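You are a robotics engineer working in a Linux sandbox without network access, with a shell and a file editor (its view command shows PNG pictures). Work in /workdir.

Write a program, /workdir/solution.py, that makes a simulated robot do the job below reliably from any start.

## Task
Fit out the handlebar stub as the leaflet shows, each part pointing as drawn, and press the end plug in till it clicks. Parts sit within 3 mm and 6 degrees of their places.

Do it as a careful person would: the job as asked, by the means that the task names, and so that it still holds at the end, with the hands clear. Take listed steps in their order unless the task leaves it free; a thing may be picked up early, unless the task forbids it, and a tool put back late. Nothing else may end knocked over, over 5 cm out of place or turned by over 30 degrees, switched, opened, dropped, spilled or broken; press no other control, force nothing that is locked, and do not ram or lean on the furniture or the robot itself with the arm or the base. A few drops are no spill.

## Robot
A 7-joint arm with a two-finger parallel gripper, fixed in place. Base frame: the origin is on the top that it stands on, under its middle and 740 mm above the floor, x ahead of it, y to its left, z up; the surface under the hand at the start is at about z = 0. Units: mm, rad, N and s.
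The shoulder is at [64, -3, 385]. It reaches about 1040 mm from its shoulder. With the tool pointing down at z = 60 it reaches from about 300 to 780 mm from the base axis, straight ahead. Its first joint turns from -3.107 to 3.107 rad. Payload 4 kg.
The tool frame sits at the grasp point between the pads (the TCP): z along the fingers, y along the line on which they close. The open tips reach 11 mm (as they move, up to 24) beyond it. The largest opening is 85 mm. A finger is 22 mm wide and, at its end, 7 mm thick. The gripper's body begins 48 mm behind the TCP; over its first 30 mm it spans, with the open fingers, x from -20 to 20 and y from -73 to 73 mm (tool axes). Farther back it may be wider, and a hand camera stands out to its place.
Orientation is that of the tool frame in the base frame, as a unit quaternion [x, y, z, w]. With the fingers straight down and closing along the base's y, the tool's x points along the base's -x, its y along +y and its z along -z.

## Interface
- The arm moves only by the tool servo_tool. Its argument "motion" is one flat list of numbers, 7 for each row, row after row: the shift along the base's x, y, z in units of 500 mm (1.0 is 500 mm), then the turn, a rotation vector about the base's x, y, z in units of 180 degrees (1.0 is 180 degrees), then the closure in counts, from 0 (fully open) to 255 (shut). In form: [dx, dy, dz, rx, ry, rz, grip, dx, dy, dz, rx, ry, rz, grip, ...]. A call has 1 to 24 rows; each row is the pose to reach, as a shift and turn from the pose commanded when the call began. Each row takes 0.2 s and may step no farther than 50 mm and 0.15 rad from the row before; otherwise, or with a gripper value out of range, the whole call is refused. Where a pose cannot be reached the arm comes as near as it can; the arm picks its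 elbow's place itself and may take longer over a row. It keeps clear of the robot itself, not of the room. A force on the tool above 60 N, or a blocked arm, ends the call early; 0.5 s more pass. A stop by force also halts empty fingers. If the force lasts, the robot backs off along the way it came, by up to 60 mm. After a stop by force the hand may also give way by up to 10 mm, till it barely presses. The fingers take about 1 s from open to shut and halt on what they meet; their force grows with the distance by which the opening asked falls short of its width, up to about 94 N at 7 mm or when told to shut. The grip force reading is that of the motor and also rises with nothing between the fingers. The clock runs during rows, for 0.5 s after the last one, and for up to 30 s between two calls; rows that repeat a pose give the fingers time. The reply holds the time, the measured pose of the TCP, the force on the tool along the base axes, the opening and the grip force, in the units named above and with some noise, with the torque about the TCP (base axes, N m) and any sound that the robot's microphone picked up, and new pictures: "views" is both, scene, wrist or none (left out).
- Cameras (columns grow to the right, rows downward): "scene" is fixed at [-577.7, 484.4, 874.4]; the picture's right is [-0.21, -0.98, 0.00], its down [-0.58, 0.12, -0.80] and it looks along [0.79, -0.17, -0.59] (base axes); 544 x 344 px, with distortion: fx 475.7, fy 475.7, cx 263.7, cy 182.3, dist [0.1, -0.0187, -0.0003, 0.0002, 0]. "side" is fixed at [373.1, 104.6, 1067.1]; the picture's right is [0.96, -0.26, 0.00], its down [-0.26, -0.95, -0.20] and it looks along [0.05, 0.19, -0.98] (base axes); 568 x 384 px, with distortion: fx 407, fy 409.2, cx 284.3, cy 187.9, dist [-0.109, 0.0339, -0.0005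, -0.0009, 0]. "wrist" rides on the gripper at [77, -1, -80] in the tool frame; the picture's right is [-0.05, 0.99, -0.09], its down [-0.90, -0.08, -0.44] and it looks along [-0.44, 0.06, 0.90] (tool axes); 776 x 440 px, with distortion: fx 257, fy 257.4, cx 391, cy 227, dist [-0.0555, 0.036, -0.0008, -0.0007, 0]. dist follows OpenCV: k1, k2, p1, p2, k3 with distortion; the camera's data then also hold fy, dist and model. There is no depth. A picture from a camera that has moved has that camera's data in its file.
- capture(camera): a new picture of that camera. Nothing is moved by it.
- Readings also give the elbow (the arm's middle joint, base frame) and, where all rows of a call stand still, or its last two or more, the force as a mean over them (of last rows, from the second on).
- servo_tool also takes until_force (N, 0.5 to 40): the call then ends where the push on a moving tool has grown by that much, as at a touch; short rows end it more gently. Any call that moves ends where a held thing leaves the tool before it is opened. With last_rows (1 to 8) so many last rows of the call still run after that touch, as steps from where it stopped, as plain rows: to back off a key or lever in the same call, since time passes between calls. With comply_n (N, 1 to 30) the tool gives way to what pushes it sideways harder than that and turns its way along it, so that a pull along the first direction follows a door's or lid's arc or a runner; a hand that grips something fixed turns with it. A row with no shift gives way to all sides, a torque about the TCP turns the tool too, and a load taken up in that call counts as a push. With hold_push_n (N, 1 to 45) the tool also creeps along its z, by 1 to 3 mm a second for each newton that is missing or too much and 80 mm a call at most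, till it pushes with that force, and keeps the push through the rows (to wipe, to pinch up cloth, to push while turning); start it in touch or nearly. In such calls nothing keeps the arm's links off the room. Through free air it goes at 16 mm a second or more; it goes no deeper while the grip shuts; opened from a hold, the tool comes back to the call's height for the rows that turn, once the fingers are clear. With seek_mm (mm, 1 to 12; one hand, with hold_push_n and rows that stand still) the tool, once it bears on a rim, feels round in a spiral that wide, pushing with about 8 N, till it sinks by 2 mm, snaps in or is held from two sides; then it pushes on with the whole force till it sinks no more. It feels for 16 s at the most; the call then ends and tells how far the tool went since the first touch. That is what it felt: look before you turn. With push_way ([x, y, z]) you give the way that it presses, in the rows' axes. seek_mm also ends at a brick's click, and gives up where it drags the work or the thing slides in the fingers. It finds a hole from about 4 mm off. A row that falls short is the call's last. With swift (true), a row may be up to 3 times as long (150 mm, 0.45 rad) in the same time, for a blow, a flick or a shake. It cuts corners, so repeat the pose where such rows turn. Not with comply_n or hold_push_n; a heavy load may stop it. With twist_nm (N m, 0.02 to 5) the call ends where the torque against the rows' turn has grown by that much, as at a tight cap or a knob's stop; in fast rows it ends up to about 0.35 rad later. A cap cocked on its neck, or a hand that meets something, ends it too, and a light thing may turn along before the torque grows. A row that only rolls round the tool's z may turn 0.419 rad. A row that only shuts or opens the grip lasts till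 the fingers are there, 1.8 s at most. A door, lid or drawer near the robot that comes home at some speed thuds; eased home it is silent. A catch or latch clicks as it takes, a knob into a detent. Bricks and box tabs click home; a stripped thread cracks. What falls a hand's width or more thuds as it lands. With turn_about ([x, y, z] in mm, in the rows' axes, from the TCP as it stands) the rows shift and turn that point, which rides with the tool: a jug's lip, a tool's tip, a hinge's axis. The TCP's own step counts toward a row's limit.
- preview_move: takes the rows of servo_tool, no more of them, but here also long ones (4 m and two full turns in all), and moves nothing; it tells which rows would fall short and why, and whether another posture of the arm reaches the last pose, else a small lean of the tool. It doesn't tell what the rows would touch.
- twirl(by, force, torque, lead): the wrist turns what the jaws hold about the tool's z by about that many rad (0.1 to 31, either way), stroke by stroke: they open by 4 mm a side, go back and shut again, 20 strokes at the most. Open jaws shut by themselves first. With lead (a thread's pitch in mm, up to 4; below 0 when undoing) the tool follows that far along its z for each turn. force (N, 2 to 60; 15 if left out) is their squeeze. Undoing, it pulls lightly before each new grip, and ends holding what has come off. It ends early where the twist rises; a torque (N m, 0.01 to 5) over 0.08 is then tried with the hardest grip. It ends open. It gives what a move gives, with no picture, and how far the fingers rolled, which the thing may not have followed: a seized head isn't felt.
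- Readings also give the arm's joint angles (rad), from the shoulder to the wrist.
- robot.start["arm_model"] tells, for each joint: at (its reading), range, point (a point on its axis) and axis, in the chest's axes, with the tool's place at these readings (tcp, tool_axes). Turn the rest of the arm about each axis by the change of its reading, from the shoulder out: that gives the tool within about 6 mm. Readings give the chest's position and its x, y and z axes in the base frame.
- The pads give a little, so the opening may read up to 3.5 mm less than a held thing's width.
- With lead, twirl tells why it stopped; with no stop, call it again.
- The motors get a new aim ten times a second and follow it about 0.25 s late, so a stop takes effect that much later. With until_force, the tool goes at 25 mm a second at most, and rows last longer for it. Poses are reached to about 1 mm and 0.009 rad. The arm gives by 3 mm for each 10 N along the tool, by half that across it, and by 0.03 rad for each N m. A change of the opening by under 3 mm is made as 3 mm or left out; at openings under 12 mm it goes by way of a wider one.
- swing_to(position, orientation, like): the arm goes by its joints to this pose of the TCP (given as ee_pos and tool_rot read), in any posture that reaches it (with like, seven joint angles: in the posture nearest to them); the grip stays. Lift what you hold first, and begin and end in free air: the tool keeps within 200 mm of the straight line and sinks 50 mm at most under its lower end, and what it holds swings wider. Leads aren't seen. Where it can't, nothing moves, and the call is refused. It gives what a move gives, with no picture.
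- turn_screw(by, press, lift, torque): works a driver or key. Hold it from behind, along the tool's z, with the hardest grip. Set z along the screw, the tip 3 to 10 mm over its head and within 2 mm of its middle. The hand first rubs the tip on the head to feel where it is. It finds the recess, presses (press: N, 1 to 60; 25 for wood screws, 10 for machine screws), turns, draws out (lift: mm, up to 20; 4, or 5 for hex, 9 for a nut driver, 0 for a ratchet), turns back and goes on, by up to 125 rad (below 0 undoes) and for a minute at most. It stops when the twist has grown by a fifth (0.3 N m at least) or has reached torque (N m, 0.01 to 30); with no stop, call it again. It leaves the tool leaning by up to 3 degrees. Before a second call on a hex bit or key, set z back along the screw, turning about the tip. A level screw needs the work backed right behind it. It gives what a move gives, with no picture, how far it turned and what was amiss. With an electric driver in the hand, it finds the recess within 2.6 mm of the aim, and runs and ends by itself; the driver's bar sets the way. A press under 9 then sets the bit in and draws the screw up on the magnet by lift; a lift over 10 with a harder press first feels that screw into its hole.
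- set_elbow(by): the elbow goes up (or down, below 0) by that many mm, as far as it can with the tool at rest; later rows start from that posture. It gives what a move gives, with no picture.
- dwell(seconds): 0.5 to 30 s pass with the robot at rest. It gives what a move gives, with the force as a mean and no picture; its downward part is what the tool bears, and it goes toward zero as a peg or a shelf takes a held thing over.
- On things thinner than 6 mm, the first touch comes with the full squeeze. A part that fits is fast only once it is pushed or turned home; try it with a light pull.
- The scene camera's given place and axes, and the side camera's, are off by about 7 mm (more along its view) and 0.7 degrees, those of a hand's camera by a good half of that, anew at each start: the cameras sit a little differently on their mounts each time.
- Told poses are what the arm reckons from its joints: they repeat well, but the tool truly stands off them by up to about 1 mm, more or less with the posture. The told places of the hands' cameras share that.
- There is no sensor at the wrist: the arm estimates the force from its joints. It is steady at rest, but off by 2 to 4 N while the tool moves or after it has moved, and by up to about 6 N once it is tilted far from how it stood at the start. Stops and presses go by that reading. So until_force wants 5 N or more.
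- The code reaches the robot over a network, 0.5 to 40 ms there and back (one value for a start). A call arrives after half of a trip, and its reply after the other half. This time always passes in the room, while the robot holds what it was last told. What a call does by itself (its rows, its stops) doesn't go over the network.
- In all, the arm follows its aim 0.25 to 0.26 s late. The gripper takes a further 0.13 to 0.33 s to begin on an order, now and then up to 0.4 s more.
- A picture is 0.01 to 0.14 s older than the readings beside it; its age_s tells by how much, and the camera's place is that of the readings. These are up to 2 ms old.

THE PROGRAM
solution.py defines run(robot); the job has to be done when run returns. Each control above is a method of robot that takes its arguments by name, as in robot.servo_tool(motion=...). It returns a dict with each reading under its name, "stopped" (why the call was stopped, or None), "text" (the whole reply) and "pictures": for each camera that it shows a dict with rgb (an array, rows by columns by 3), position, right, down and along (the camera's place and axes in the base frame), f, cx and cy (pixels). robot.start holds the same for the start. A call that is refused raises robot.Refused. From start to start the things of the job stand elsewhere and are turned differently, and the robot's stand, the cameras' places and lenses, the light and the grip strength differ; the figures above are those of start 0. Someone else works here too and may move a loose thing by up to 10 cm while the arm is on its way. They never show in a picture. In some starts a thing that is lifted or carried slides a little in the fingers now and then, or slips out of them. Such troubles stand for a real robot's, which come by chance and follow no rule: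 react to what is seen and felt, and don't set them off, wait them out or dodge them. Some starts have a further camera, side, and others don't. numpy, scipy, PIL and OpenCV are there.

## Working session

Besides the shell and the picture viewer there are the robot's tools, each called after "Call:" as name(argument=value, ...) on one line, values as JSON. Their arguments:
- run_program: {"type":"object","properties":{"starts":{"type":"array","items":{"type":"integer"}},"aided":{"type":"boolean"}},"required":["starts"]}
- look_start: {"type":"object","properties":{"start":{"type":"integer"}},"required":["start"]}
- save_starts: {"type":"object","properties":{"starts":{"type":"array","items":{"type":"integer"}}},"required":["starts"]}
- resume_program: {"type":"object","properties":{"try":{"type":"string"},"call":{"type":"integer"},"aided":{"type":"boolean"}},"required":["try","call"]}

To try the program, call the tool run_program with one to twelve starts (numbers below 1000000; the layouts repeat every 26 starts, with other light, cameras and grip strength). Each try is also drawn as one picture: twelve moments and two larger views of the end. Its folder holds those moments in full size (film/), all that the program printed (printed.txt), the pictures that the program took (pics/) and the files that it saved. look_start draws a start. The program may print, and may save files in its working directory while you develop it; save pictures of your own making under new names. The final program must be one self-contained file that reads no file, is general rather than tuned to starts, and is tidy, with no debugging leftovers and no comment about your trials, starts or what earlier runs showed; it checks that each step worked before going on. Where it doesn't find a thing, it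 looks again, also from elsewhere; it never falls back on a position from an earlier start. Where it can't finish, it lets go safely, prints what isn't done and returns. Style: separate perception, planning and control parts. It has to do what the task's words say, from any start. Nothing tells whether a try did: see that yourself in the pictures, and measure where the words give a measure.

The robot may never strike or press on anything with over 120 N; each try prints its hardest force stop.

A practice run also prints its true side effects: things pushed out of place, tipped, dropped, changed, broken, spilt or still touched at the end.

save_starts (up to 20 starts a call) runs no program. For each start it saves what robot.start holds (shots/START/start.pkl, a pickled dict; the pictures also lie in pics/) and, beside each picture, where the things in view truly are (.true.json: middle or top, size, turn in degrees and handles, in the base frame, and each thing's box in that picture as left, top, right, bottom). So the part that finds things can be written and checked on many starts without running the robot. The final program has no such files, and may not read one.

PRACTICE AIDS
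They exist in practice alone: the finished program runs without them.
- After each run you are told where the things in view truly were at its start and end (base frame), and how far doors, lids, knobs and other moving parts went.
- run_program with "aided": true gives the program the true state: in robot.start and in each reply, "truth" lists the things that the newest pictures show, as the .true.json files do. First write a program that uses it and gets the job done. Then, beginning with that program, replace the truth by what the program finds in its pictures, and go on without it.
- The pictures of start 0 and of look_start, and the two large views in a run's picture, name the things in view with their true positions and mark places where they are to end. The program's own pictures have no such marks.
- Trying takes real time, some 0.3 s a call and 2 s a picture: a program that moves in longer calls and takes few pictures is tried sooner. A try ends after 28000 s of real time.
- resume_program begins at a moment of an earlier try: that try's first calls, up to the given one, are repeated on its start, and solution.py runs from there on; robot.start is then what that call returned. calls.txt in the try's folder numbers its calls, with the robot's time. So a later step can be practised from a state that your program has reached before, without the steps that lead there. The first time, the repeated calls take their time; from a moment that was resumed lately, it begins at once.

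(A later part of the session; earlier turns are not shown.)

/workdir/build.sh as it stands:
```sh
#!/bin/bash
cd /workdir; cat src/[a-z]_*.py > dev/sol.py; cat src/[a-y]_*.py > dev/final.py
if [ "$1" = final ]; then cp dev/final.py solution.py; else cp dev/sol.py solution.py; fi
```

```bash
cd /workdir; cat src/p_job.py
```

```text
# =============================================================================
# The job
# =============================================================================

MOST_STEPS = 50
MOST_IMPASSES = 3
MOST_CORRECTIONS = 5
MOST_OFFERS = 5

# A fitted part is set straight once it seems to be off by more than this share of its tolerance.
SAFE_SHARE = 0.53

# By how much the fingers fall short of a part's width, step by step, and the force that is enough.
FIRM_GRIP = (7, 11), 40
SOFT_GRIP = (3, 9.5, 13), 4
# By how much they open beyond the bore in an outward hold, in which they give by their springs.
OUTWARD_SPREAD = 6.5

FEELING_SPOTS = [radius * heading(yaw) for radius, first in ((0.9, 0), (1.7, 2)) for yaw in ALL_YAWS[first::4]]


@dataclass
class Hold:
    """A part in the fingers, the way by which it was taken, and how often it may still
    be offered to the tube before it is set down and taken anew."""

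    part: Part
    grasp: Grasp
    source: Access
    offers: int

    @property
    def squashed(self):
        return self.part.kind.soft and not self.grasp.in_bore


class Job:
    """Fits the parts one after the other, checking each step."""

    def __init__(self, robot):
        self.arm = Arm(robot)
        self.scene = self.hand = None
        self.target = self.way = self.hold = None
        self.stack_checked, self.impasses = True, 0
        self.shunned, self.corrected = [], []

    def planner(self, tight=False):
        return Planner(self.scene, self.hand, self.arm.kinematics, self.shunned, tight)

    # Looking round

    def views_from(self, poses):
        self.arm.spread(OPENINGS[-1])
        views = []
        for pose in poses:
            try:
                self.arm.swing(pose)
                views.append(self.arm.look())
            except Hindered:
                continue
        return views

    def survey(self):
        arm, kinematics = self.arm, self.arm.kinematics
        spots = spot_stub_feet([View(p, Mount()) for p in arm.reading["pictures"].values()])
        ahead = [520 * heading(bearing(arm.pose.p) + a * DEG) for a in (0, -35, 35, -70, 70)]
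        for place in [*spots[:3], *ahead]:
            views = self.views_from(viewpoints(kinematics, place, FIRST_LOOKS))
            stub = find_stub(views, place) if views else None
            if stub:
                views = self.views_from(viewpoints(kinematics, stub.pose.p, SURVEY)) or views
                self.scene = Scene(stub, views)
                self.hand = Hand(views[0].hand.pose.inverse() @ views[0].pose)
                return
        raise Setback("the stub wasn't found")

    def look_round(self, place, looks=SEARCH):
        planner = self.planner()
        poses = [pose for pose in viewpoints(self.arm.kinematics, place, looks)
                 if planner.over_relief([pose.shifted(-40 * Z)], OPENINGS[-1])]
        views = self.views_from(poses)
        if views:
            self.scene.find_missing(views)

    def look_for(self, parts):
        """Looks for what has left its place, and farther round if none of the parts is
        known. Returns those that are. One that is nowhere on the top may be on the tube."""
        scene = self.scene
        while scene.lost_at:
            place = scene.lost_at.pop()
            if scene.missing:
                self.look_round(place)
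        for offset in [0 * Z] + [230 * heading(a * DEG) for a in range(20 * self.impasses, 360, 60)]:
            if not any(part.body for part in parts):
                self.look_round(scene.stub.pose.p + offset, SEARCH if offset.any() else SURVEY)
        if not any(part.body for part in parts):
            self.leave_on_stub(parts[0])
            raise Impasse("it wasn't found on the top")
        return [part for part in parts if part.body]

    def check_stack(self):
        place = self.scene.stub.pose.p + self.scene.stack[-1].kind.height / 2 * Z
        views = self.views_from(viewpoints(self.arm.kinematics, place, INSPECTION))
        if not views:
            raise Setback("the stub couldn't be looked at")
        self.scene.check_stack(views)
        self.stack_checked = True

    # Moving along a planned way

    def enter(self, way):
        self.withdraw()
        self.target = way.poses[0]
        self.arm.swing(way.poses[-1])
        self.way = way

    def carry_to(self, way):
        """Enters a way with the held part, by a low route if there is one: it can't fall far from there."""
        arm, hold, source = self.arm, self.hold, self.way
        route = source and self.planner().low_route(hold.part, hold.grasp, arm.joints, source, way)
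        if route and arm.reach(source.stretch(arm.height, route[0].p[2]) + route, 15):
            self.target, self.way = way.poses[0], way
        else:
            self.enter(way)

    def stretch_to(self, rise):
        poses = self.way.poses
        return self.way.stretch(self.arm.height, min(poses[0].p[2] + rise, poses[-1].p[2]))

    def sink_to(self, height, force=10, step=4):
        """Goes straight down. Tells whether it ended early at a touch."""
        return self.arm.feel([self.arm.aim.shifted((height - self.arm.aim.p[2]) * Z)], force, step)

    def withdraw(self):
        if self.way:
            way = self.way.passing(self.arm.pose)
            *poses, top = way.stretch(self.arm.height, way.poses[-1].p[2])
            self.arm.reach([*poses, self.arm.kinematics.drawn_in(top)], 15)
            if self.arm.height < top.p[2] - 15:
                raise Hindered("the hand didn't come clear")
            self.way = None

    # Taking, carrying and letting go

    def approach(self, part, way):
        """Brings the open fingers round a part, looking at it on the way down. Returns the last view."""
        arm, scene, views, missing = self.arm, self.scene, [], self.scene.missing
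        part.body = way.body
        play = ON_STUB if part in scene.stack else STANDING if part.upright else LYING
        self.enter(way)
        arm.spread(way.free_opening)
        for rise in (200, 100, 40, 0):
            if rise >= 100 and play is not ON_STUB:
                arm.move(self.stretch_to(rise))
            elif arm.feel(self.stretch_to(rise)) and arm.height > self.way.poses[0].p[2] + 2.5:
                raise Hindered("the hand met something on its way down")
            view, before = arm.look(), part.body
            if rise >= 100:
                scene.watch(view)
            if part.body and not scene.follow(part, [view], play, earlier=views) and play is not ON_STUB:
                part.missed_at += (part.body.middle,)
                scene.forget(part)
            if scene.missing != missing or part.body.distance_moved(way.body) > 7:
                raise Setback("things aren't where they were")
            views = [view] if part.body.distance_moved(before) > 3 else [*views, view]
            self.way = way.ending_at(part.body.pose @ way.grasp.tool)
        if arm.pose.distance(self.way.poses[0], 0) > (0.7 if way.grasp.in_bore else 2):
            arm.feel(self.way.poses[:1])
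        return view

    def take(self, move):
        arm, part, way, grasp = self.arm, move.part, move.picking, move.picking.grasp
        view = self.approach(part, way)
        hold = Hold(part, grasp, way, MOST_OFFERS * (move.purpose is Purpose.MOUNT))
        part.attempts += move.purpose is Purpose.MOUNT
        if grasp.outward:
            arm.spread(grasp.width + OUTWARD_SPREAD)
        elif not arm.grip(grasp.width, *(SOFT_GRIP if hold.squashed else FIRM_GRIP)):
            arm.spread(way.opening)
            if part not in self.scene.stack:
                part.tried += (grasp,)
                self.scene.forget(part)
            raise Hindered("the fingers didn't get hold of it")
        across = arm.pose.R[:, 1]
        centred = part.body.pose.shifted(across * (across @ (arm.pose.p - self.way.poses[0].p)))
        self.hold, hold.grasp = hold, replace(grasp, tool=centred.inverse() @ arm.pose)
        if grasp.in_bore:
            self.confirm_shape(view)
        if grasp.outward:
            arm.move(self.stretch_to(10), 2)

    def confirm_shape(self, before):
        """Lets go of a part that has lost the outline that it had in the view before."""
        part, view = self.hold.part, self.arm.look()
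        standing, others = part.body, self.scene.bodies(part)
        self.check_held(view)
        if support(part.body, [view], others) < 0.75 * support(standing, [before], others):
            self.let_go().body = standing
            raise Setback("it doesn't stay round in this grasp")

    def track_held(self):
        part = self.hold.part
        part.body = part.body.at(self.arm.pose @ self.hold.grasp.tool.inverse())
        return part

    def check_held(self, view, on_stub=False):
        """Sees how the part sits in the fingers. Tells whether it was made out."""
        part, grasp, tool = self.track_held(), self.hold.grasp, self.arm.pose
        play = BY_BORE if grasp.in_bore else IN_HAND
        if part.kind is PLUG and self.scene.on_tube(part):
            play = PUSHED
        if self.hold.squashed:
            shape = part.kind.shape.flattened(grasp.tool.R[:, 1], min(1, self.arm.held_width / grasp.width))
            part.body, play = replace(part.body, shape=shape), SQUASHED
        seen = self.scene.follow(part, [view], *([ON_STUB] if on_stub else [play, tool @ PAD_MIDDLE]))
        part.body = replace(part.body, shape=part.kind.shape)
        self.hold.grasp = replace(grasp, tool=part.body.pose.inverse() @ tool)
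        return seen

    def keep_to(self, way, offset=0):
        """Fits the way to the grasp as it now is, unless that needs a new plan."""
        tool = way.body.pose @ self.hold.grasp.tool
        higher = np.clip(tool.p[2] - way.poses[0].p[2], 0, 30)
        if tool.distance(way.poses[0].shifted(higher * Z), 100) > (13 if way.grasp.in_bore else 7):
            raise Setback("it slid in the fingers")
        self.way = way.ending_at(tool.shifted(offset))

    def let_go(self):
        part, self.hold = self.track_held(), None
        self.arm.spread(self.way.free_opening)
        return part

    def touch_down(self, sure):
        """Lowers the held part onto the top and lets it go. Unless it is sure to stand
        where the way leads, it is to be looked for."""
        arm, way, grasp = self.arm, self.way, self.hold.grasp
        early = arm.feel(self.stretch_to(3)) or arm.feel(self.stretch_to(-1), 6, 0.5)
        sure = sure and not (early and arm.height > way.poses[0].p[2] + 3)
        part = self.let_go()
        if sure and part.upright:
            part.body = way.body
        else:
            part.tried += (grasp,)
            self.scene.forget(part)

    def set_down(self, way):
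        """Puts the held part on the top by a planned way, else back where it was."""
        self.carry_to(way or self.hold.source)
        sure = way and self.check_held(self.arm.look())
        if sure:
            self.keep_to(way)
        self.arm.move(self.stretch_to(50))
        self.touch_down(sure)

    def drag(self, way):
        """Draws the held part just over the top to where the way leads."""
        arm = self.arm
        self.way, self.target = way, way.poses[0]
        if arm.feel([arm.aim.shifted(6 * Z), way.poses[0].shifted(6 * Z)], 12, 5):
            raise Hindered("it met something on the top")
        self.touch_down(True)

    # Fitting

    def confirm_hold(self, view):
        if not self.check_held(view):
            self.hold.offers = 0
            raise Setback("it isn't in the fingers as it was taken")

    def line_up(self, way):
        """Holds the part just over the tube. Returns the tool's height as they meet."""
        arm, scene = self.arm, self.scene
        rim = scene.tube_top[2] - way.body.bottom
        self.carry_to(way)
        for gap in (HEADROOM, 5):
            arm.move(self.stretch_to(rim + gap), 12)
            view = arm.look()
            self.confirm_hold(view)
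            self.keep_to(way, scene.tube_offset(view))
        arm.move(self.stretch_to(rim + 4), 3)
        return self.way.poses[0].p[2] + rim

    def thread_on(self, rim):
        """Brings the held part onto the tube's end. Tells whether it went on straight.
        An outward hold is too weak to slide it there, so it is tried spot by spot."""
        arm, part, kind = self.arm, self.hold.part, self.hold.part.kind
        above, entered = arm.aim, rim - kind.lead - 0.5
        self.sink_to(entered - 3.5, kind.push, 0.8)
        if self.hold.grasp.outward:
            for spot in FEELING_SPOTS:
                if arm.height > entered:
                    arm.move([above.shifted(spot)], 2)
                    self.sink_to(entered - 3.5, kind.push, 0.8)
        elif arm.height > entered:
            arm.press(kind.push, 3, seek_mm=4)
        self.confirm_hold(arm.look())
        return self.scene.on_tube(part) and part.body.axis[2] > np.cos(6 * DEG)

    def uncock(self):
        """Frees a part that jams on the tube: a soft one by setting it upright and wringing
        it, another by raising the side on which it is held."""
        arm, part, top = self.arm, self.hold.part, self.scene.tube_top
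        self.check_held(arm.look())
        if part.kind.soft:
            arm.trace([arm.pose.turned(turn_onto(part.body.axis, unit(part.body.axis + 2 * Z)), top)], 3)
            for depth in (5, 7):
                arm.wring(top, depth)
        else:
            hinge = unit(np.cross(arm.pose.p - part.body.pose.p, Z))
            arm.trace([arm.pose.turned(turn(hinge * 2 * DEG), part.body.pose.p)], 3)

    def lower(self):
        """Brings the held part down the tube and lets it go just over the way's end,
        since a push would turn the loose parts below."""
        arm, way = self.arm, self.way
        for _ in range(10 if self.hold.squashed else 4):
            end = max(way.poses[0].p[2], arm.height + way.body.pose.p[2] - self.track_held().body.pose.p[2])
            if arm.height < end + 4 or not self.sink_to(end + 3, 12) or arm.height < end + 20:
                self.leave_on_stub(self.let_go())
                return
            self.uncock()
        self.hold.offers = 0
        raise Setback("it stuck on the tube")

    def leave_on_stub(self, part):
        if part not in self.scene.stack:
            self.scene.stack.append(part)
        part.body, self.stack_checked = self.scene.seat(part), False

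    def mount(self, way):
        self.hold.offers -= 1
        if not self.thread_on(self.line_up(way)):
            raise Setback("it didn't go onto the tube")
        self.lower()

    def straighten(self, way):
        """Turns the held part round the tube to where the way leads. A plug or a soft part
        that only hung on the tube's end is to be put on anew."""
        self.check_held(self.arm.look(), on_stub=True)
        start, grasp, kind = self.hold.part.body.pose, self.hold.grasp, self.hold.part.kind
        end = Pose(way.body.pose.R, np.append(way.body.pose.p[:2], start.p[2] + 1))
        self.arm.feel([start.toward(end, share) @ grasp.tool for share in np.linspace(0.2, 1, 5)], 12)
        self.way = way
        if (kind is PLUG or kind.soft) and start.p[2] > self.scene.tube_top[2] - 10:
            self.hold.offers = 0 if kind.soft else MOST_OFFERS
            raise Setback("it only hung on the tube's end")
        self.lower()

    def carry_out(self, move):
        if move.purpose is Purpose.STRAIGHTEN:
            self.corrected.append(move.part)
            self.stack_checked = False
        self.take(move)
        {Purpose.MOUNT: self.mount, Purpose.SHIFT: self.set_down, Purpose.DRAG: self.drag,
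         Purpose.STRAIGHTEN: self.straighten}[move.purpose](move.placing)

    def deliver(self):
        """Goes on with a part that is still held after a setback."""
        hold = self.hold
        if hold.part in self.scene.stack:
            self.scene.stack.remove(hold.part)
        planner = self.planner()
        way = planner.mounting(hold.part, hold.grasp) if hold.offers else None
        if way and not way.blockers:
            self.mount(way)
        else:
            hold.offers = 0
            self.set_down(planner.setting_down(hold.part, hold.grasp))

    def press_plug(self):
        """Presses on the plug's cap with the tips of the shut fingers."""
        arm, plug = self.arm, self.scene.stack[-1]
        above = viewpoints(arm.kinematics, self.scene.stub.pose.p, STRAIGHT_DOWN)[0]
        home = Pose(above.R, self.scene.seat(plug).point(8 * Z) + finger_reach(0) * Z)
        self.enter(Access(plug.body, None, 0, [home, above], 0, []))
        arm.spread(0)
        self.stack_checked = False
        self.sink_to(home.p[2] + 16)
        self.sink_to(home.p[2] - 2, 8, 1)
        for force in (25, 45):
            if not arm.clicked:
                arm.press(force, 8)
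        while not arm.clicked and arm.load < 52 and arm.height > home.p[2] - 3 and not arm.reading["stopped"]:
            arm.servo([arm.aim.shifted(-1.5 * Z)] * 2)
        if not arm.clicked:
            raise Impasse("the plug didn't click")

    # The order of things

    def recover(self):
        """Takes note of a part that has slipped out, and brings the hand up. A part that
        won't come off the tube is left on it. The fingers don't feel an outward hold."""
        arm, scene = self.arm, self.scene
        if self.hold and not (arm.gripping or self.hold.grasp.outward):
            part, self.hold = self.track_held(), None
            if part in scene.stack or part in scene.due and scene.off_tube(part.body) < 15:
                self.leave_on_stub(part)
            else:
                scene.forget(part)
                self.stack_checked = False
            if self.way:
                arm.spread(self.way.opening)
        try:
            self.withdraw()
        except Hindered:
            if self.hold and scene.on_tube(self.track_held()):
                self.leave_on_stub(self.let_go())
            raise

    def correction(self):
        """The move that sets the lowest crooked part straight, or None."""
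        moves = (self.planner().straightening(part) for part in self.scene.stack
                 if not self.scene.sits_well(part, SAFE_SHARE) and self.corrected.count(part) < MOST_CORRECTIONS)
        return next(filter(None, moves), None)

    def step(self, count):
        """Does the next thing toward having so many parts fitted. Tells whether they are."""
        scene = self.scene
        self.recover()
        if self.hold:
            self.deliver()
            return False
        if scene.stack and not self.stack_checked:
            self.check_stack()
        move = self.correction()
        if not move and len(scene.stack) < count:
            parts = self.look_for(scene.due)
            move = self.planner().next_move(parts) or self.planner(tight=True).next_move(parts)
            if not move:
                self.shunned.clear()
                parts[0].attempts += 1
                scene.forget(parts[0])
                raise Impasse("the hand has no way to it")
        if move:
            self.carry_out(move)
        elif count == len(LEAFLET_ORDER) and not self.arm.clicked:
            self.press_plug()
        else:
            return True
        return False

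    def fit(self, count):
        self.shunned, self.impasses, self.arm.heard = [], 0, ""
        for _ in range(MOST_STEPS):
            try:
                if self.step(count):
                    return
            except Setback as setback:
                print(f"Step {count}, {LEAFLET_ORDER[count - 1].name}: {setback}.")
                if isinstance(setback, Hindered) and self.target:
                    self.shunned.append(self.target)
                self.impasses += isinstance(setback, Impasse)
                if self.impasses == MOST_IMPASSES:
                    break
        raise Setback("too many tries failed")

    def stand_down(self):
        """Puts down what is still held and brings the hand clear."""
        for _ in range(MOST_OFFERS):
            try:
                self.recover()
                if self.hold:
                    self.hold.offers = 0
                    self.deliver()
            except Setback as setback:
                print(f"Letting go: {setback}.")

    def run(self):
        done = 0
        try:
            self.survey()
            while done < len(LEAFLET_ORDER):
                self.fit(done + 1)
                done += 1
        except Setback as setback:
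            print(f"Stopped: {setback}.")
        finally:
            self.stand_down()
        faults = [f"the {part.kind.name} doesn't seem to sit as drawn"
                  for part in (self.scene.stack[:done] if done else []) if not self.scene.sits_well(part, 0.9)]
        faults += [f"the {kind.name} isn't fitted" for kind in LEAFLET_ORDER[done:]]
        print(f"Not done: {'; '.join(faults)}." if faults else "All parts are fitted and the plug has clicked.")


def run(robot):
    Job(robot).run()
```

```bash
cd /workdir; cat src/m_control.py src/z_debug.py dev/t91.py dev/t92.py dev/sm.py dev/lg.sh
```

```text
# =============================================================================
# Control
# =============================================================================

SHUT = 1.5


class Setback(Exception):
    """A step didn't work; it may be tried again."""


class Hindered(Setback):
    """The arm didn't get where it was sent."""


class Impasse(Setback):
    """A setback that a further try seldom mends."""


class Arm:
    """Moves the arm and the fingers, and takes the pictures."""

    def __init__(self, robot):
        self.robot, self.reading = robot, robot.start
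        self.kinematics, self.mount = Kinematics(robot.start), Mount()
        self.aim, self.asked_opening = self.pose, OPENINGS[-1]
        self.gripping, self.heard = False, ""

    @property
    def pose(self):
        return Pose(Rotation.from_quat(self.reading["tool_rot"]).as_matrix(),
                    self.reading["ee_pos"])

    @property
    def joints(self):
        return np.array(self.reading["joint angles"])

    @property
    def height(self):
        return self.reading["ee_pos"][2]

    @property
    def opening(self):
        return self.reading["grip_width"]

    @property
    def squeeze(self):
        return self.reading["grip_force"]

    @property
    def held_width(self):
        """The opening with what the pads give under a light squeeze."""
        return self.opening - 0.8 + self.squeeze / 10

    @property
    def load(self):
        return self.reading["wrist_force"][2]

    @property
    def clicked(self):
        return "snap" in self.heard or "click" in self.heard

    def call(self, control, aim, **arguments):
        """Runs a control that ends at the aim. Tells whether it got there."""
        try:
            self.reading = getattr(self.robot, control)(**arguments)
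        except self.robot.Refused as refusal:
            raise Hindered(f"a move was refused ({refusal})") from None
        self.heard += str(self.reading.get("heard", ""))
        arrived = not self.reading["stopped"] and self.pose.distance(aim, 60) < 3
        self.aim = aim if arrived else self.pose
        if self.gripping and (self.squeeze < 0.4 or self.opening < SHUT):
            self.gripping = False
            raise Setback("it slipped out of the fingers")
        return arrived

    def servo(self, rows, views="none", **options):
        closure = round(np.interp(self.asked_opening, OPENINGS, COUNTS))
        motion = [[*shift / 500, *spin / np.pi, closure] for shift, spin in map(self.aim.gap, rows)]
        return self.call("servo_tool", rows[-1], motion=np.ravel(motion).tolist(), views=views,
                         **options)

    def trace(self, poses, step, **options):
        """Goes through the poses in straight lines. Tells whether nothing stopped it."""
        rows = []
        for a, b in zip([self.aim, *poses], poses):
            count = int(a.distance(b, 250) / step) + 1
            rows += [a.toward(b, (i + 1) / count) for i in range(count)]
        return all(self.servo(rows[i:i + 24], **options) for i in range(0, len(rows), 24))

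    def reach(self, poses, step):
        """Goes through the poses, and makes up for ending short. Tells whether it got there."""
        return self.trace(poses, step) or not self.reading["stopped"] and self.trace(poses[-1:], 10)

    def move(self, poses, step=25):
        if not self.reach(poses, step):
            raise Hindered("the arm didn't reach a pose")

    def feel(self, poses, force=10, step=4):
        """Goes slowly through the poses. Tells whether it ended early at a touch."""
        for _ in range(5):
            if self.trace(poses, step, until_force=force):
                return False
            before, poses = self.pose, poses[-1:]
            if self.trace(poses, step, until_force=force):
                return False
            if self.pose.distance(before, 0) < 3:
                break
        return True

    def swing(self, tool):
        for pose, joints in self.kinematics.legs(self.joints, tool):
            try:
                self.call("swing_to", pose, position=pose.p.tolist(), like=joints.tolist(),
                          orientation=Rotation.from_matrix(pose.R).as_quat().tolist())
            except Hindered:
                self.trace([pose], 20)
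            if self.reading["stopped"] or self.pose.distance(pose, 60) > 12:
                raise Hindered("a swing didn't reach its end")

    def spread(self, opening):
        self.gripping, self.asked_opening = False, opening
        if not self.servo([self.aim] * 3):
            self.servo([self.aim] * 3)

    def grip(self, width, squeezes, force):
        """Squeezes a thing by one amount after the other till it is held with the force.
        Tells whether it is held at all."""
        for opening in width - np.array(squeezes):
            if opening < self.asked_opening and self.squeeze < force:
                self.spread(opening)
        self.gripping = self.squeeze > 1.1 and SHUT < self.opening < width + 4
        return self.gripping

    def wring(self, centre, depth):
        """Sinks by a depth while turning to and fro round the vertical through a centre."""
        sways = 7.5 * DEG * np.array([1, 2, 1, 0, -1, -2, -1, 0])
        self.servo([self.aim.turned(turn(Z * sway), centre).shifted(-depth * i / len(sways) * Z)
                    for i, sway in enumerate(sways, 1)])

    def press(self, force, rows, **options):
        """Pushes straight down with the force, from where the tool stands."""
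        self.servo([self.aim] * rows, hold_push_n=force, push_way=[0, 0, -1], **options)
        self.aim = self.pose

    def look(self):
        self.servo([self.aim], views="wrist")
        return View(self.reading["pictures"]["wrist"], self.mount,
                    hand_in_sight(self.pose, self.opening))


# ---- dev only ----
import pickle as _pk, time as _tm, traceback as _tb
_LOG=[]; _REC=[]
_LIVE=[]
def _log(*a):
    _LOG.append(' '.join(str(x) for x in a))
    if _LIVE: _LIVE[0].write(_LOG[-1]+'\n'); _LIVE[0].flush()
def _r(x,n=1): return np.round(np.asarray(x,float),n).tolist()
class _Proxy:
    def __init__(s,robot):
        s._r=robot; s.Refused=robot.Refused; s.start=robot.start; _REC.append(('start',{},s._strip(robot.start))); s.n=0
    def _strip(s,r):
        r=dict(r); r['pictures']={k:dict(p,rgb=cv2.imencode('.png',np.ascontiguousarray(p['rgb']),[cv2.IMWRITE_PNG_COMPRESSION,1])[1]) for k,p in r.get('pictures',{}).items()}; return r
    def __getattr__(s,name):
        def f(**k):
            try: r=getattr(s._r,name)(**k)
            except s.Refused as e: _REC.append((name,k,str(e))); _log('      REFUSED',name,e); raise
            s.n+=1
            _REC.append((name,k,s._strip(r)))
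            o={a:b for a,b in k.items() if a not in('motion','views','position','orientation','like','push_way')}
            m=k.get('motion'); st=r['stopped']
            _log(f"      #{s.n} {r['time_s']:.0f}s {name[:5]}",(f"{len(m)//7}r {_r(np.array(m[-7:-4])*500)}" if m else ''),*o.values(),'->',_r(r['ee_pos']),'F',_r(r['wrist_force'],0),'w',r['grip_width'],r['grip_force'],'PIC' if r.get('pictures') else '',r.get('heard',''),('touch' if 'as much as was asked' in st else st) if st else '','SHORT' if 'reach' in r['text'] else '',r.get('the tool went since the first touch',''))
            return r
        return f
def _wrap(cls,name,before=None,after=None):
    g=getattr(cls,name)
    def f(self,*a,**k):
        c=before(self,*a,**k) if before else None
        t=_tm.process_time(); r=g(self,*a,**k)
        if after: after(self,r,c,_tm.process_time()-t,*a,**k)
        return r
    setattr(cls,name,f)
def _b(b): return None if b is None else f"{_r(b.pose.p)} yaw {bearing(b.pose.R[:,0])/DEG:.1f} up {_r(b.pose.R[2],2)}"
def _acc(a):
    g=a.grasp; f=g.family; R=a.poses[0].R
    d=((f[0].centre,)+f[1:]) if f and isinstance(f[0],Pinch) else f"{_r(g.tool((0,0,14)),0)} w{g.width:.0f} lean {np.arccos(min(1,-R[2,2]))/DEG*np.sign(-R[2,0]):.0f}"
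    return f"[{d} open {a.opening:.0f} n{len(a.poses)} c{a.cost:.2f} at {_r(a.body.pose.p,0)} tilt {np.arccos(np.clip(a.body.axis[2],-1,1))/DEG:.0f}]"
def _err(part,b):
    T=[t for t in next((r[2]['truth'] for r in _REC[::-1] if not isinstance(r[2],str) and r[2].get('truth')),[]) if t['name'].endswith(part.kind.name)]
    if not T or b is None: return ''
    c=(b.corners.min(0)+b.corners.max(0))/2; t=min(T,key=lambda t:np.linalg.norm(t['centre']-c))
    return f" | err {_r(c-t['centre'])} yaw {0 if part.kind.round else wrap(bearing(b.pose.R[:,0])-t['yaw']*DEG)/DEG:.1f} tilt {np.arccos(np.clip(b.axis[2],-1,1))/DEG:.0f}/{t.get('tilt')}"
def _sh(self,r,b0,t,part,views,play,frame=None,**k):
    known=self.bodies(part); b=part.body; d,s=b0.pose.gap(b.pose); R=frame.R if frame else np.eye(3)
    _log('    follow',{PUSHED:"pushed",SQUASHED:"pushed",STANDING:'top',LYING:'lying',IN_HAND:'hand',BY_BORE:'hand',ON_STUB:'stub'}[play],part.kind.name,'' if r else 'LOST','d',_r(d@R),'rot',_r(s@R/DEG),f'sup {support(b0,views,known):.2f}>{support(b,views,known):.2f}',
         f"off {b.pose.p[2]-self.seat(part).pose.p[2]:.1f} {self.yaw_on_stub(b)/DEG:.1f} merit {self.search_for(part,views,False).merit(b):.2f}" if play is ON_STUB else '',_err(part,b))
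def _mv(s,r,c,t,p): _log('PLAN',*((r.part.kind.name,{'MOUNT':'stub','STRAIGHTEN':'stub'}.get(r.purpose.name,r.purpose.name),_acc(r.picking),_acc(r.placing)) if r else ['NONE']),f'{t:.1f}s')
_wrap(Scene,'follow',lambda s,p,*a,**k:p.body,_sh)
_wrap(Scene,'tube_offset',None,lambda s,r,c,t,*a:_log('    tube',_r(r,2)))
_wrap(Scene,'forget',lambda s,p:_log('    forget',p.kind.name))
_wrap(Scene,'locate',None,lambda s,r,c,t,p,v,*a:_log('    locate',p.kind.name,_b(r),r and round(s.search_for(p,v).merit(r),2),f'{t:.1f}s',_err(p,r)))
_wrap(Scene,'locate_on_stub',None,lambda s,r,c,t,p,v,*a:_log('    locate on stub',p.kind.name,_b(r),f'{t:.1f}s',_err(p,r)))
_wrap(Scene,'__init__',None,lambda s,r,c,t,st,v:_log('scene',_b(s.stub),round(s.stub.scale,3),'top',_r(s.tube_top[2]),'mount',_r(v[0].mount.error[:3]),f'{t:.0f}s'))
_wrap(Planner,'next_move',None,_mv)
_wrap(Planner,'straightening',lambda s,p:_log('STRAIGHTEN',p.kind.name),_mv)
_wrap(Job,'line_up',None,lambda s,r,c,t,*a:_log('    rim',_r(r),'end',_r(s.way.poses[0].p)))
_wrap(Planner,'low_route',None,lambda s,r,c,t,*a:_tb.extract_stack()[-3].name=='carry_to' and _log('    route',r and (len(r),[round(p.p[2]) for p in r[::max(1,len(r)//8)]+r[-1:]]),f'{t:.1f}s'))
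_wrap(Job,'set_down',lambda s,w:_log('    set_down',w and _acc(w)))
_print=print
def print(*a): _log('!!',*a)
_run=run
def run(robot):
    import resource
    _LIVE.append(open('log.txt','w'))
    try: _run(_Proxy(robot))
    except Exception: print(_tb.format_exc()[-900:])
    finally: _log('MB',resource.getrusage(0).ru_maxrss//1000,'cpu',round(_tm.process_time())); _pk.dump(_REC,open('rec.pkl','wb'))
from rp import *
import re,time
M=module('/workdir/dev/final.py')
S=sorted(int(re.findall(r'\d+',f)[0]) for f in glob.glob('/tmp/sc[0-9]*.pkl'))
seen={}
for s in S: seen.setdefault(s%26,s)
A=(-40,-20,-8,8,20,30,45)
for s in map(int,sys.argv[1:]):
    job=cached(M,s); sc=job.scene; sc.clutter=None
    H=job.planner().heights
    for p in sc.parts: sc.stack.append(p); p.body=sc.seat(p)
    out=[]; t=time.time()
    for p in sc.parts:
        if p.kind.round or p.kind in (M.BAR_END,M.SHIFTER): continue
        r=''
        for a in A:
            seat=sc.seat(p); p.body=seat.at(seat.pose@M.Pose(M.turn(M.Z*a*M.DEG)))
            pl=job.planner(); pl.heights=H
            m=pl.straightening(p); f=m and m.picking.grasp.family; r+=f' {a}:'+('X' if not m else f'H{f[2]}/{f[1]}/{f[3]}' if f[0] in p.kind.handles else '.')
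        p.body=seat; out.append('\n  '+p.kind.name[-5:]+' '+r)
    print(s,sc.stub.pose.p[:2].round(),round(M.bearing(sc.stub.pose.R[:,0])/M.DEG),*out,round(time.time()-t),flush=True)
from rp import *
M=module('/workdir/dev/final.py'); Z=M.Z; DEG=M.DEG
job=cached(M,int(sys.argv[1])); sc=job.scene; H=job.planner().heights
for p in sc.parts: sc.stack.append(p); p.body=sc.seat(p)
p=sc.parts[int(sys.argv[2])]; seat=sc.seat(p); p.body=seat.at(seat.pose@M.Pose(M.turn(Z*float(sys.argv[3])*DEG)))
pl=job.planner(); pl.heights=H
pin=eval(sys.argv[4],vars(M)); k=M.replace(p.kind,pinches=(pin,))
for g in sorted(M.grasps_of(k,pl.scale),key=lambda g:(g.family[2],g.family[3],g.family[1])):
    if g.family[1] not in eval(sys.argv[5]): continue
    out=[]
    for b in (p.body,seat):
        tool=b.pose@g.tool; aside=-50*M.heading(M.bearing(tool.R[:,2])); poses=pl.way_up(tool,b,sc.tube_top[2]+30-b.bottom,aside)
        if not poses: out.append('reach'); continue
        o=g.width+9; st=pl.arm_strain(pl.kinematics.postures(M.Pose(tool.R,q) for q in np.linspace(poses[-1].p,tool.p,4)))
        r=[f'strain{st:.1f}']*bool(st>1)+['relief']*(not pl.over_relief(poses,o))
        for n,x in [('own',b),('stub',sc.stub)]+[(q.kind.name[-5:],q.body) for q in sc.stack if q is not p]:
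            c=pl.clearance(poses,o,x)
            if c<0: r.append(f'{n}{c:.1f}({pl.clearance([tool,tool],o,x):.1f})')
        out.append(' '.join(r) or 'ok')
    print(g.family[1:],' | '.join(out))
"""sm.py run... : one-paragraph summary per try"""
import sys,re,glob,os
for r in sys.argv[1:]:
  for d in (sorted(glob.glob(f'/workdir/runs/*_start{r}'))[-1:] if r.isdigit() else sorted(glob.glob(f'/workdir/runs/{r}*'),key=lambda d:int(d.split('start')[1]))):
    out=[]; last={}
    for l in open(d+'/log.txt'):
        l=l.strip()
        if l.startswith('PLAN'):
            m=re.match(r'PLAN (?:\w+ )?(\w+) (stub|SHIFT|DRAG) \[(?:\(\(.*?\), (-?\d+))?',l); out.append((m[1]+{'SHIFT':'>','DRAG':' DRAG ','stub':':'}[m[2]]+(m[3] or 'tip')) if m else 'NOPLAN')
        elif l.startswith('!!'): out.append('!'+' '.join(l[3:].split(': ')[-1].split()[:3]).replace('it ',''))
        elif l.startswith('MB'): out.append(l)
        elif l.startswith('STRAI'): out.append('STRAIGHTEN')
        elif 'REFUSED' in l: out.append('REF')
        elif l.startswith('locate') and 'None' in l: out.append('none')
        elif l.startswith('#'):
            for k in('thud','snap'):
                if k in l: out.append(k)
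            if re.search(r'3r \[0.0, 0.0, 0.0\] \d+ 4 ',l.replace('-0.0','0.0')): out.append('seek')
        elif l.startswith('follow stub'):
            m=re.search(r'stub (?:\w+ )?(\w+) +(LOST)? d.*off (\S+) (\S+) merit (\S+)(.*yaw (\S+))?',l); last[m[1]]=f"{m[3]}/{m[4]}"+(f"({m[7]})" if m[7] and m[7]!='0.0' else '')+f"/{m[5]}"+(m[2] or '')
    print(os.path.basename(d),', '.join(out[:60]),'|',' '.join(f'{k} {v}' for k,v in last.items()))
#!/bin/bash
# lg.sh start : compact log of the newest run on that start
d=$(ls -d /workdir/runs/*_start$1 2>/dev/null | tail -1); [ -d /workdir/runs/$1 ] && d=/workdir/runs/$1
sed 's/  */ /g; s/\.0\([],]\)/\1/g; s/, /,/g' $d/log.txt
```

```bash
cd /workdir; ./build.sh; cd dev; ls /tmp/sc*.pkl | head -30; timeout 500 python t92.py 0 1 15 "Pinch((52,0,86),17,6,(90,270),lean=45,spots=(0,-0.6))" "(-55,-45,-30,0,15,30,45)"
```

```text
/tmp/sc0.pkl
/tmp/sc1.pkl
/tmp/sc10.pkl
/tmp/sc11.pkl
/tmp/sc12.pkl
/tmp/sc13.pkl
/tmp/sc14.pkl
/tmp/sc17.pkl
/tmp/sc18.pkl
/tmp/sc19.pkl
/tmp/sc2.pkl
/tmp/sc20.pkl
/tmp/sc22.pkl
/tmp/sc23.pkl
/tmp/sc24.pkl
/tmp/sc25.pkl
/tmp/sc3.pkl
/tmp/sc4.pkl
/tmp/sc5.pkl
/tmp/sc6.pkl
/tmp/sc7.pkl
/tmp/sc8.pkl
/tmp/sc9.pkl
(-55, 90, -0.6) r end-1.1(0.5) | ok
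(-45, 90, -0.6)  grip-1.5(-1.5)  ring-2.1(-2.1) r end-7.9(-7.7) |  grip-1.7(-1.7)  ring-2.3(-2.3)
(-30, 90, -0.6) stub-4.6(-4.6)  grip-5.6(-5.6)  ring-7.9(-7.9) r end-9.8(-9.8) | stub-4.6(-4.6)  grip-5.1(-5.1)  ring-7.7(-7.7) r end-7.9(-7.9)
(0, 90, -0.6) own-3.7(0.0) stub-8.7(-8.4)  grip-8.2(-8.2)  ring-8.7(-8.3) r end-12.4(-12.4)  plug-10.9(-10.9) | own-5.1(0.0) stub-8.8(-8.6)  grip-8.2(-8.2)  ring-8.5(-8.5) r end-14.7(-14.7)  plug-11.0(-11.0)
(15, 90, -0.6) stub-7.8(-7.8)  grip-6.5(-6.5)  ring-7.9(-7.9) r end-8.3(-8.3)  plug-7.2(-7.2) | stub-8.2(-8.2)  grip-6.4(-6.4)  ring-8.2(-8.2) r end-8.6(-8.6)  plug-7.2(-7.2)
(30, 90, -0.6) stub-4.8(-4.8)  grip-4.8(-4.8)  ring-7.6(-7.6) r end-7.5(-7.5) | stub-4.6(-4.6)  grip-5.1(-5.1)  ring-7.7(-7.7) r end-7.9(-7.9)
(45, 90, -0.6)  grip-1.8(-1.8)  ring-2.3(-2.3) | strain2.2 relief  grip-1.7(-1.7)  ring-2.3(-2.3)
(-55, 90, 0) r end-3.2(-1.7) | ok
(-45, 90, 0) stub-1.4(-1.4)  grip-3.8(-3.8)  ring-4.3(-4.3) r end-8.2(-7.7) | stub-1.4(-1.4)  grip-3.7(-3.7)  ring-4.4(-4.4) r end-1.2(-1.2)
(-30, 90, 0) stub-6.8(-6.8)  grip-6.6(-6.6)  ring-8.3(-8.3) r end-12.1(-12.1)  plug-1.2(-1.2) | stub-6.8(-6.8)  grip-6.3(-6.3)  ring-8.2(-8.2) r end-8.7(-8.7)  plug-0.7(-0.7)
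(0, 90, 0) own-4.9(0.0) stub-8.7(-8.5)  grip-8.2(-8.2)  ring-8.7(-8.7) r end-14.2(-14.2)  plug-10.9(-10.9) | own-5.1(0.0) stub-8.7(-8.6)  grip-8.2(-8.2)  ring-8.5(-8.5) r end-14.8(-14.8)  plug-11.2(-11.2)
(15, 90, 0) stub-8.4(-8.4)  grip-7.5(-7.5)  ring-7.9(-7.9) r end-8.6(-8.6)  plug-8.3(-7.9) | stub-8.2(-8.2)  grip-7.5(-7.5)  ring-8.5(-8.5) r end-8.9(-8.9)  plug-8.4(-8.4)
(30, 90, 0) stub-6.8(-6.8)  grip-6.5(-6.5)  ring-7.9(-7.9) r end-8.1(-8.1)  plug-1.2(-1.2) | stub-6.8(-6.8)  grip-6.3(-6.3)  ring-8.2(-8.2) r end-8.7(-8.7)  plug-0.7(-0.7)
(45, 90, 0) stub-1.2(-1.2)  grip-3.6(-3.6)  ring-4.3(-4.3) r end-1.1(-1.1) | strain2.1 relief stub-1.4(-1.4)  grip-3.7(-3.7)  ring-4.4(-4.4) r end-1.2(-1.2)
(-55, 270, -0.6) strain1.6 relief | reach
(-45, 270, -0.6)  grip-1.8(-1.8)  ring-2.3(-2.3) | strain2.2 relief  grip-1.7(-1.7)  ring-2.3(-2.3)
(-30, 270, -0.6) stub-4.8(-4.8)  grip-4.8(-4.8)  ring-7.6(-7.6) r end-7.5(-7.5) | stub-4.6(-4.6)  grip-5.1(-5.1)  ring-7.7(-7.7) r end-7.9(-7.9)
(0, 270, -0.6) own-4.9(0.0) stub-8.7(-8.5)  grip-8.2(-8.2)  ring-8.8(-8.7) r end-14.8(-14.8)  plug-11.4(-11.4) | own-5.2(0.0) stub-8.8(-8.6)  grip-8.2(-8.2)  ring-8.5(-8.5) r end-14.7(-14.7)  plug-11.0(-11.0)
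(15, 270, -0.6) stub-8.2(-8.2)  grip-6.5(-6.5)  ring-8.4(-8.4) r end-13.7(-13.7)  plug-7.2(-7.2) | stub-8.2(-8.2)  grip-6.4(-6.4)  ring-8.2(-8.2) r end-8.6(-8.6)  plug-7.2(-7.2)
(30, 270, -0.6) stub-4.6(-4.6)  grip-5.6(-5.6)  ring-7.9(-7.9) r end-9.9(-9.9) | stub-4.6(-4.6)  grip-5.1(-5.1)  ring-7.7(-7.7) r end-7.9(-7.9)
(45, 270, -0.6)  grip-1.5(-1.5)  ring-2.1(-2.1) r end-7.9(-7.7) |  grip-1.7(-1.7)  ring-2.3(-2.3)
(-55, 270, 0) strain1.6 relief | reach
(-45, 270, 0) stub-1.2(-1.2)  grip-3.6(-3.6)  ring-4.3(-4.3) r end-1.1(-1.1) | strain2.1 relief stub-1.4(-1.4)  grip-3.7(-3.7)  ring-4.4(-4.4) r end-1.2(-1.2)
(-30, 270, 0) stub-6.8(-6.8)  grip-6.5(-6.5)  ring-7.9(-7.9) r end-8.1(-8.1)  plug-1.2(-1.2) | stub-6.8(-6.8)  grip-6.3(-6.3)  ring-8.2(-8.2) r end-8.7(-8.7)  plug-0.7(-0.7)
(0, 270, 0) own-4.9(0.0) stub-8.7(-8.5)  grip-8.2(-8.2)  ring-8.7(-8.7) r end-14.1(-14.1)  plug-10.9(-10.9) | own-5.1(0.0) stub-8.7(-8.6)  grip-8.2(-8.2)  ring-8.5(-8.5) r end-14.8(-14.8)  plug-11.2(-11.2)
(15, 270, 0) stub-8.5(-8.3)  grip-7.5(-7.5)  ring-8.3(-8.3) r end-14.5(-14.5)  plug-8.0(-8.0) | stub-8.2(-8.2)  grip-7.5(-7.5)  ring-8.5(-8.5) r end-8.9(-8.9)  plug-8.4(-8.4)
(30, 270, 0) stub-6.8(-6.8)  grip-6.6(-6.6)  ring-8.3(-8.3) r end-12.1(-12.1)  plug-1.2(-1.2) | stub-6.8(-6.8)  grip-6.3(-6.3)  ring-8.2(-8.2) r end-8.7(-8.7)  plug-0.7(-0.7)
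(45, 270, 0) stub-1.4(-1.4)  grip-3.8(-3.8)  ring-4.3(-4.3) r end-8.2(-7.7) | stub-1.4(-1.4)  grip-3.7(-3.7)  ring-4.4(-4.4) r end-1.2(-1.2)
```

```bash
cd /workdir/dev; for s in 0 3 5; do timeout 500 python t92.py $s 1 15 "Pinch((53,0,8),12.8,5,(0,180),lean=45,spots=(0,-0.6,0.6))" "(-55,45)" | grep -v "(45, 180\|(-55, 0"; done
```

```text
(45, 0, -0.6) reach | reach
(45, 0, 0) reach | reach
(45, 0, 0.6) reach | reach
(-55, 180, -0.6) reach | reach
(-55, 180, 0) reach | reach
(-55, 180, 0.6) reach | reach
(45, 0, -0.6) reach | reach
(45, 0, 0) reach | reach
(45, 0, 0.6) reach | reach
(-55, 180, -0.6) reach | reach
(-55, 180, 0) reach | reach
(-55, 180, 0.6) reach | reach
(45, 0, -0.6) strain2.3 r end-5.2(-1.4) | strain1.2 r end-11.5(-5.6)
(45, 0, 0) strain2.2 r end-5.2(-1.7) | strain1.2 r end-13.6(-5.2)
(45, 0, 0.6) strain2.1 r end-5.5(-2.0) | strain1.1 r end-15.4(-5.3)
(-55, 180, -0.6) reach | strain2.5 r end-16.5(-15.9)
(-55, 180, 0) reach | strain2.4 r end-16.2(-16.2)
(-55, 180, 0.6) reach | strain2.3 r end-16.3(-16.3)
```

```bash
cd /workdir/dev; for s in 0 3 5; do for a in 15 -15; do echo $s $a; timeout 500 python t92.py $s 1 $a "Pinch((50,0,77),16,6,(90,270),lean=45,spots=(-0.7,))" "(-55,-50,45)" ; done; done
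```

```text
0 15
(-55, 90, -0.7) own-1.9(-0.7) | own-1.9(-0.7)
(-50, 90, -0.7) own-1.9(-1.3) | own-1.9(-1.3)
(45, 90, -0.7) own-1.8(-1.8)  grip-2.0(-2.0) | strain2.1 relief own-1.8(-1.8)  grip-1.9(-1.9)
(-55, 270, -0.7) strain1.5 relief own-1.9(-0.7) | reach
(-50, 270, -0.7) strain1.1 relief own-1.9(-1.3) | strain2.7 relief own-1.9(-1.3)
(45, 270, -0.7) own-1.8(-1.8)  grip-2.2(-2.2) r end-3.4(-3.4) | own-1.8(-1.8)  grip-1.9(-1.9)
0 -15
(-55, 90, -0.7) strain1.1 own-1.9(-0.7) | own-1.9(-0.7)
(-50, 90, -0.7) own-1.9(-1.3) | own-1.9(-1.3)
(45, 90, -0.7) reach | strain2.1 relief own-1.8(-1.8)  grip-1.9(-1.9)
(-55, 270, -0.7) reach | reach
(-50, 270, -0.7) reach | strain2.7 relief own-1.9(-1.3)
(45, 270, -0.7) own-1.8(-1.8)  grip-2.0(-2.0) | own-1.8(-1.8)  grip-1.9(-1.9)
3 15
(-55, 90, -0.7) own-1.0(0.4) | own-1.0(0.4)
(-50, 90, -0.7) own-0.9(-0.3) | own-0.9(-0.3)
(45, 90, -0.7) own-0.7(-0.7)  grip-0.9(-0.9) | strain2.2 relief own-0.7(-0.7)  grip-1.2(-1.2)
(-55, 270, -0.7) strain1.5 relief own-1.0(0.4) | reach
(-50, 270, -0.7) strain1.1 relief own-0.9(-0.3) | reach
(45, 270, -0.7) own-0.7(-0.7)  grip-1.6(-1.6) | own-0.7(-0.7)  grip-1.2(-1.2)
3 -15
(-55, 90, -0.7) own-1.0(0.4) | own-1.0(0.4)
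(-50, 90, -0.7) own-0.9(-0.3) | own-0.9(-0.3)
(45, 90, -0.7) reach | strain2.2 relief own-0.7(-0.7)  grip-1.2(-1.2)
(-55, 270, -0.7) reach | reach
(-50, 270, -0.7) reach | reach
(45, 270, -0.7) own-0.7(-0.7)  grip-0.9(-0.9) | own-0.7(-0.7)  grip-1.2(-1.2)
5 15
(-55, 90, -0.7) own-1.1(-0.4) | strain1.1 own-1.1(-0.4)
(-50, 90, -0.7) own-1.1(-0.8) | own-1.1(-0.8)
(45, 90, -0.7) own-1.1(-1.1)  grip-1.9(-1.9) | strain1.4 relief own-1.1(-1.1)  grip-1.8(-1.8)
(-55, 270, -0.7) strain1.3 relief own-1.1(-0.4) | strain2.4 relief own-1.1(-0.4)
(-50, 270, -0.7) relief own-1.1(-0.8) | strain1.9 relief own-1.1(-0.8)
(45, 270, -0.7) own-1.1(-1.1)  grip-1.8(-1.8) r end-1.1(-1.1) | own-1.1(-1.1)  grip-1.8(-1.8)
5 -15
(-55, 90, -0.7) reach | strain1.1 own-1.1(-0.4)
(-50, 90, -0.7) reach | own-1.1(-0.8)
(45, 90, -0.7) strain2.2 own-1.1(-1.1)  grip-1.8(-1.8) r end-1.1(-1.1) | strain1.4 relief own-1.1(-1.1)  grip-1.8(-1.8)
(-55, 270, -0.7) strain3.5 relief own-1.1(-0.4) | strain2.4 relief own-1.1(-0.4)
(-50, 270, -0.7) strain2.8 relief own-1.1(-0.8) | strain1.9 relief own-1.1(-0.8)
(45, 270, -0.7) reach | own-1.1(-1.1)  grip-1.8(-1.8)
```

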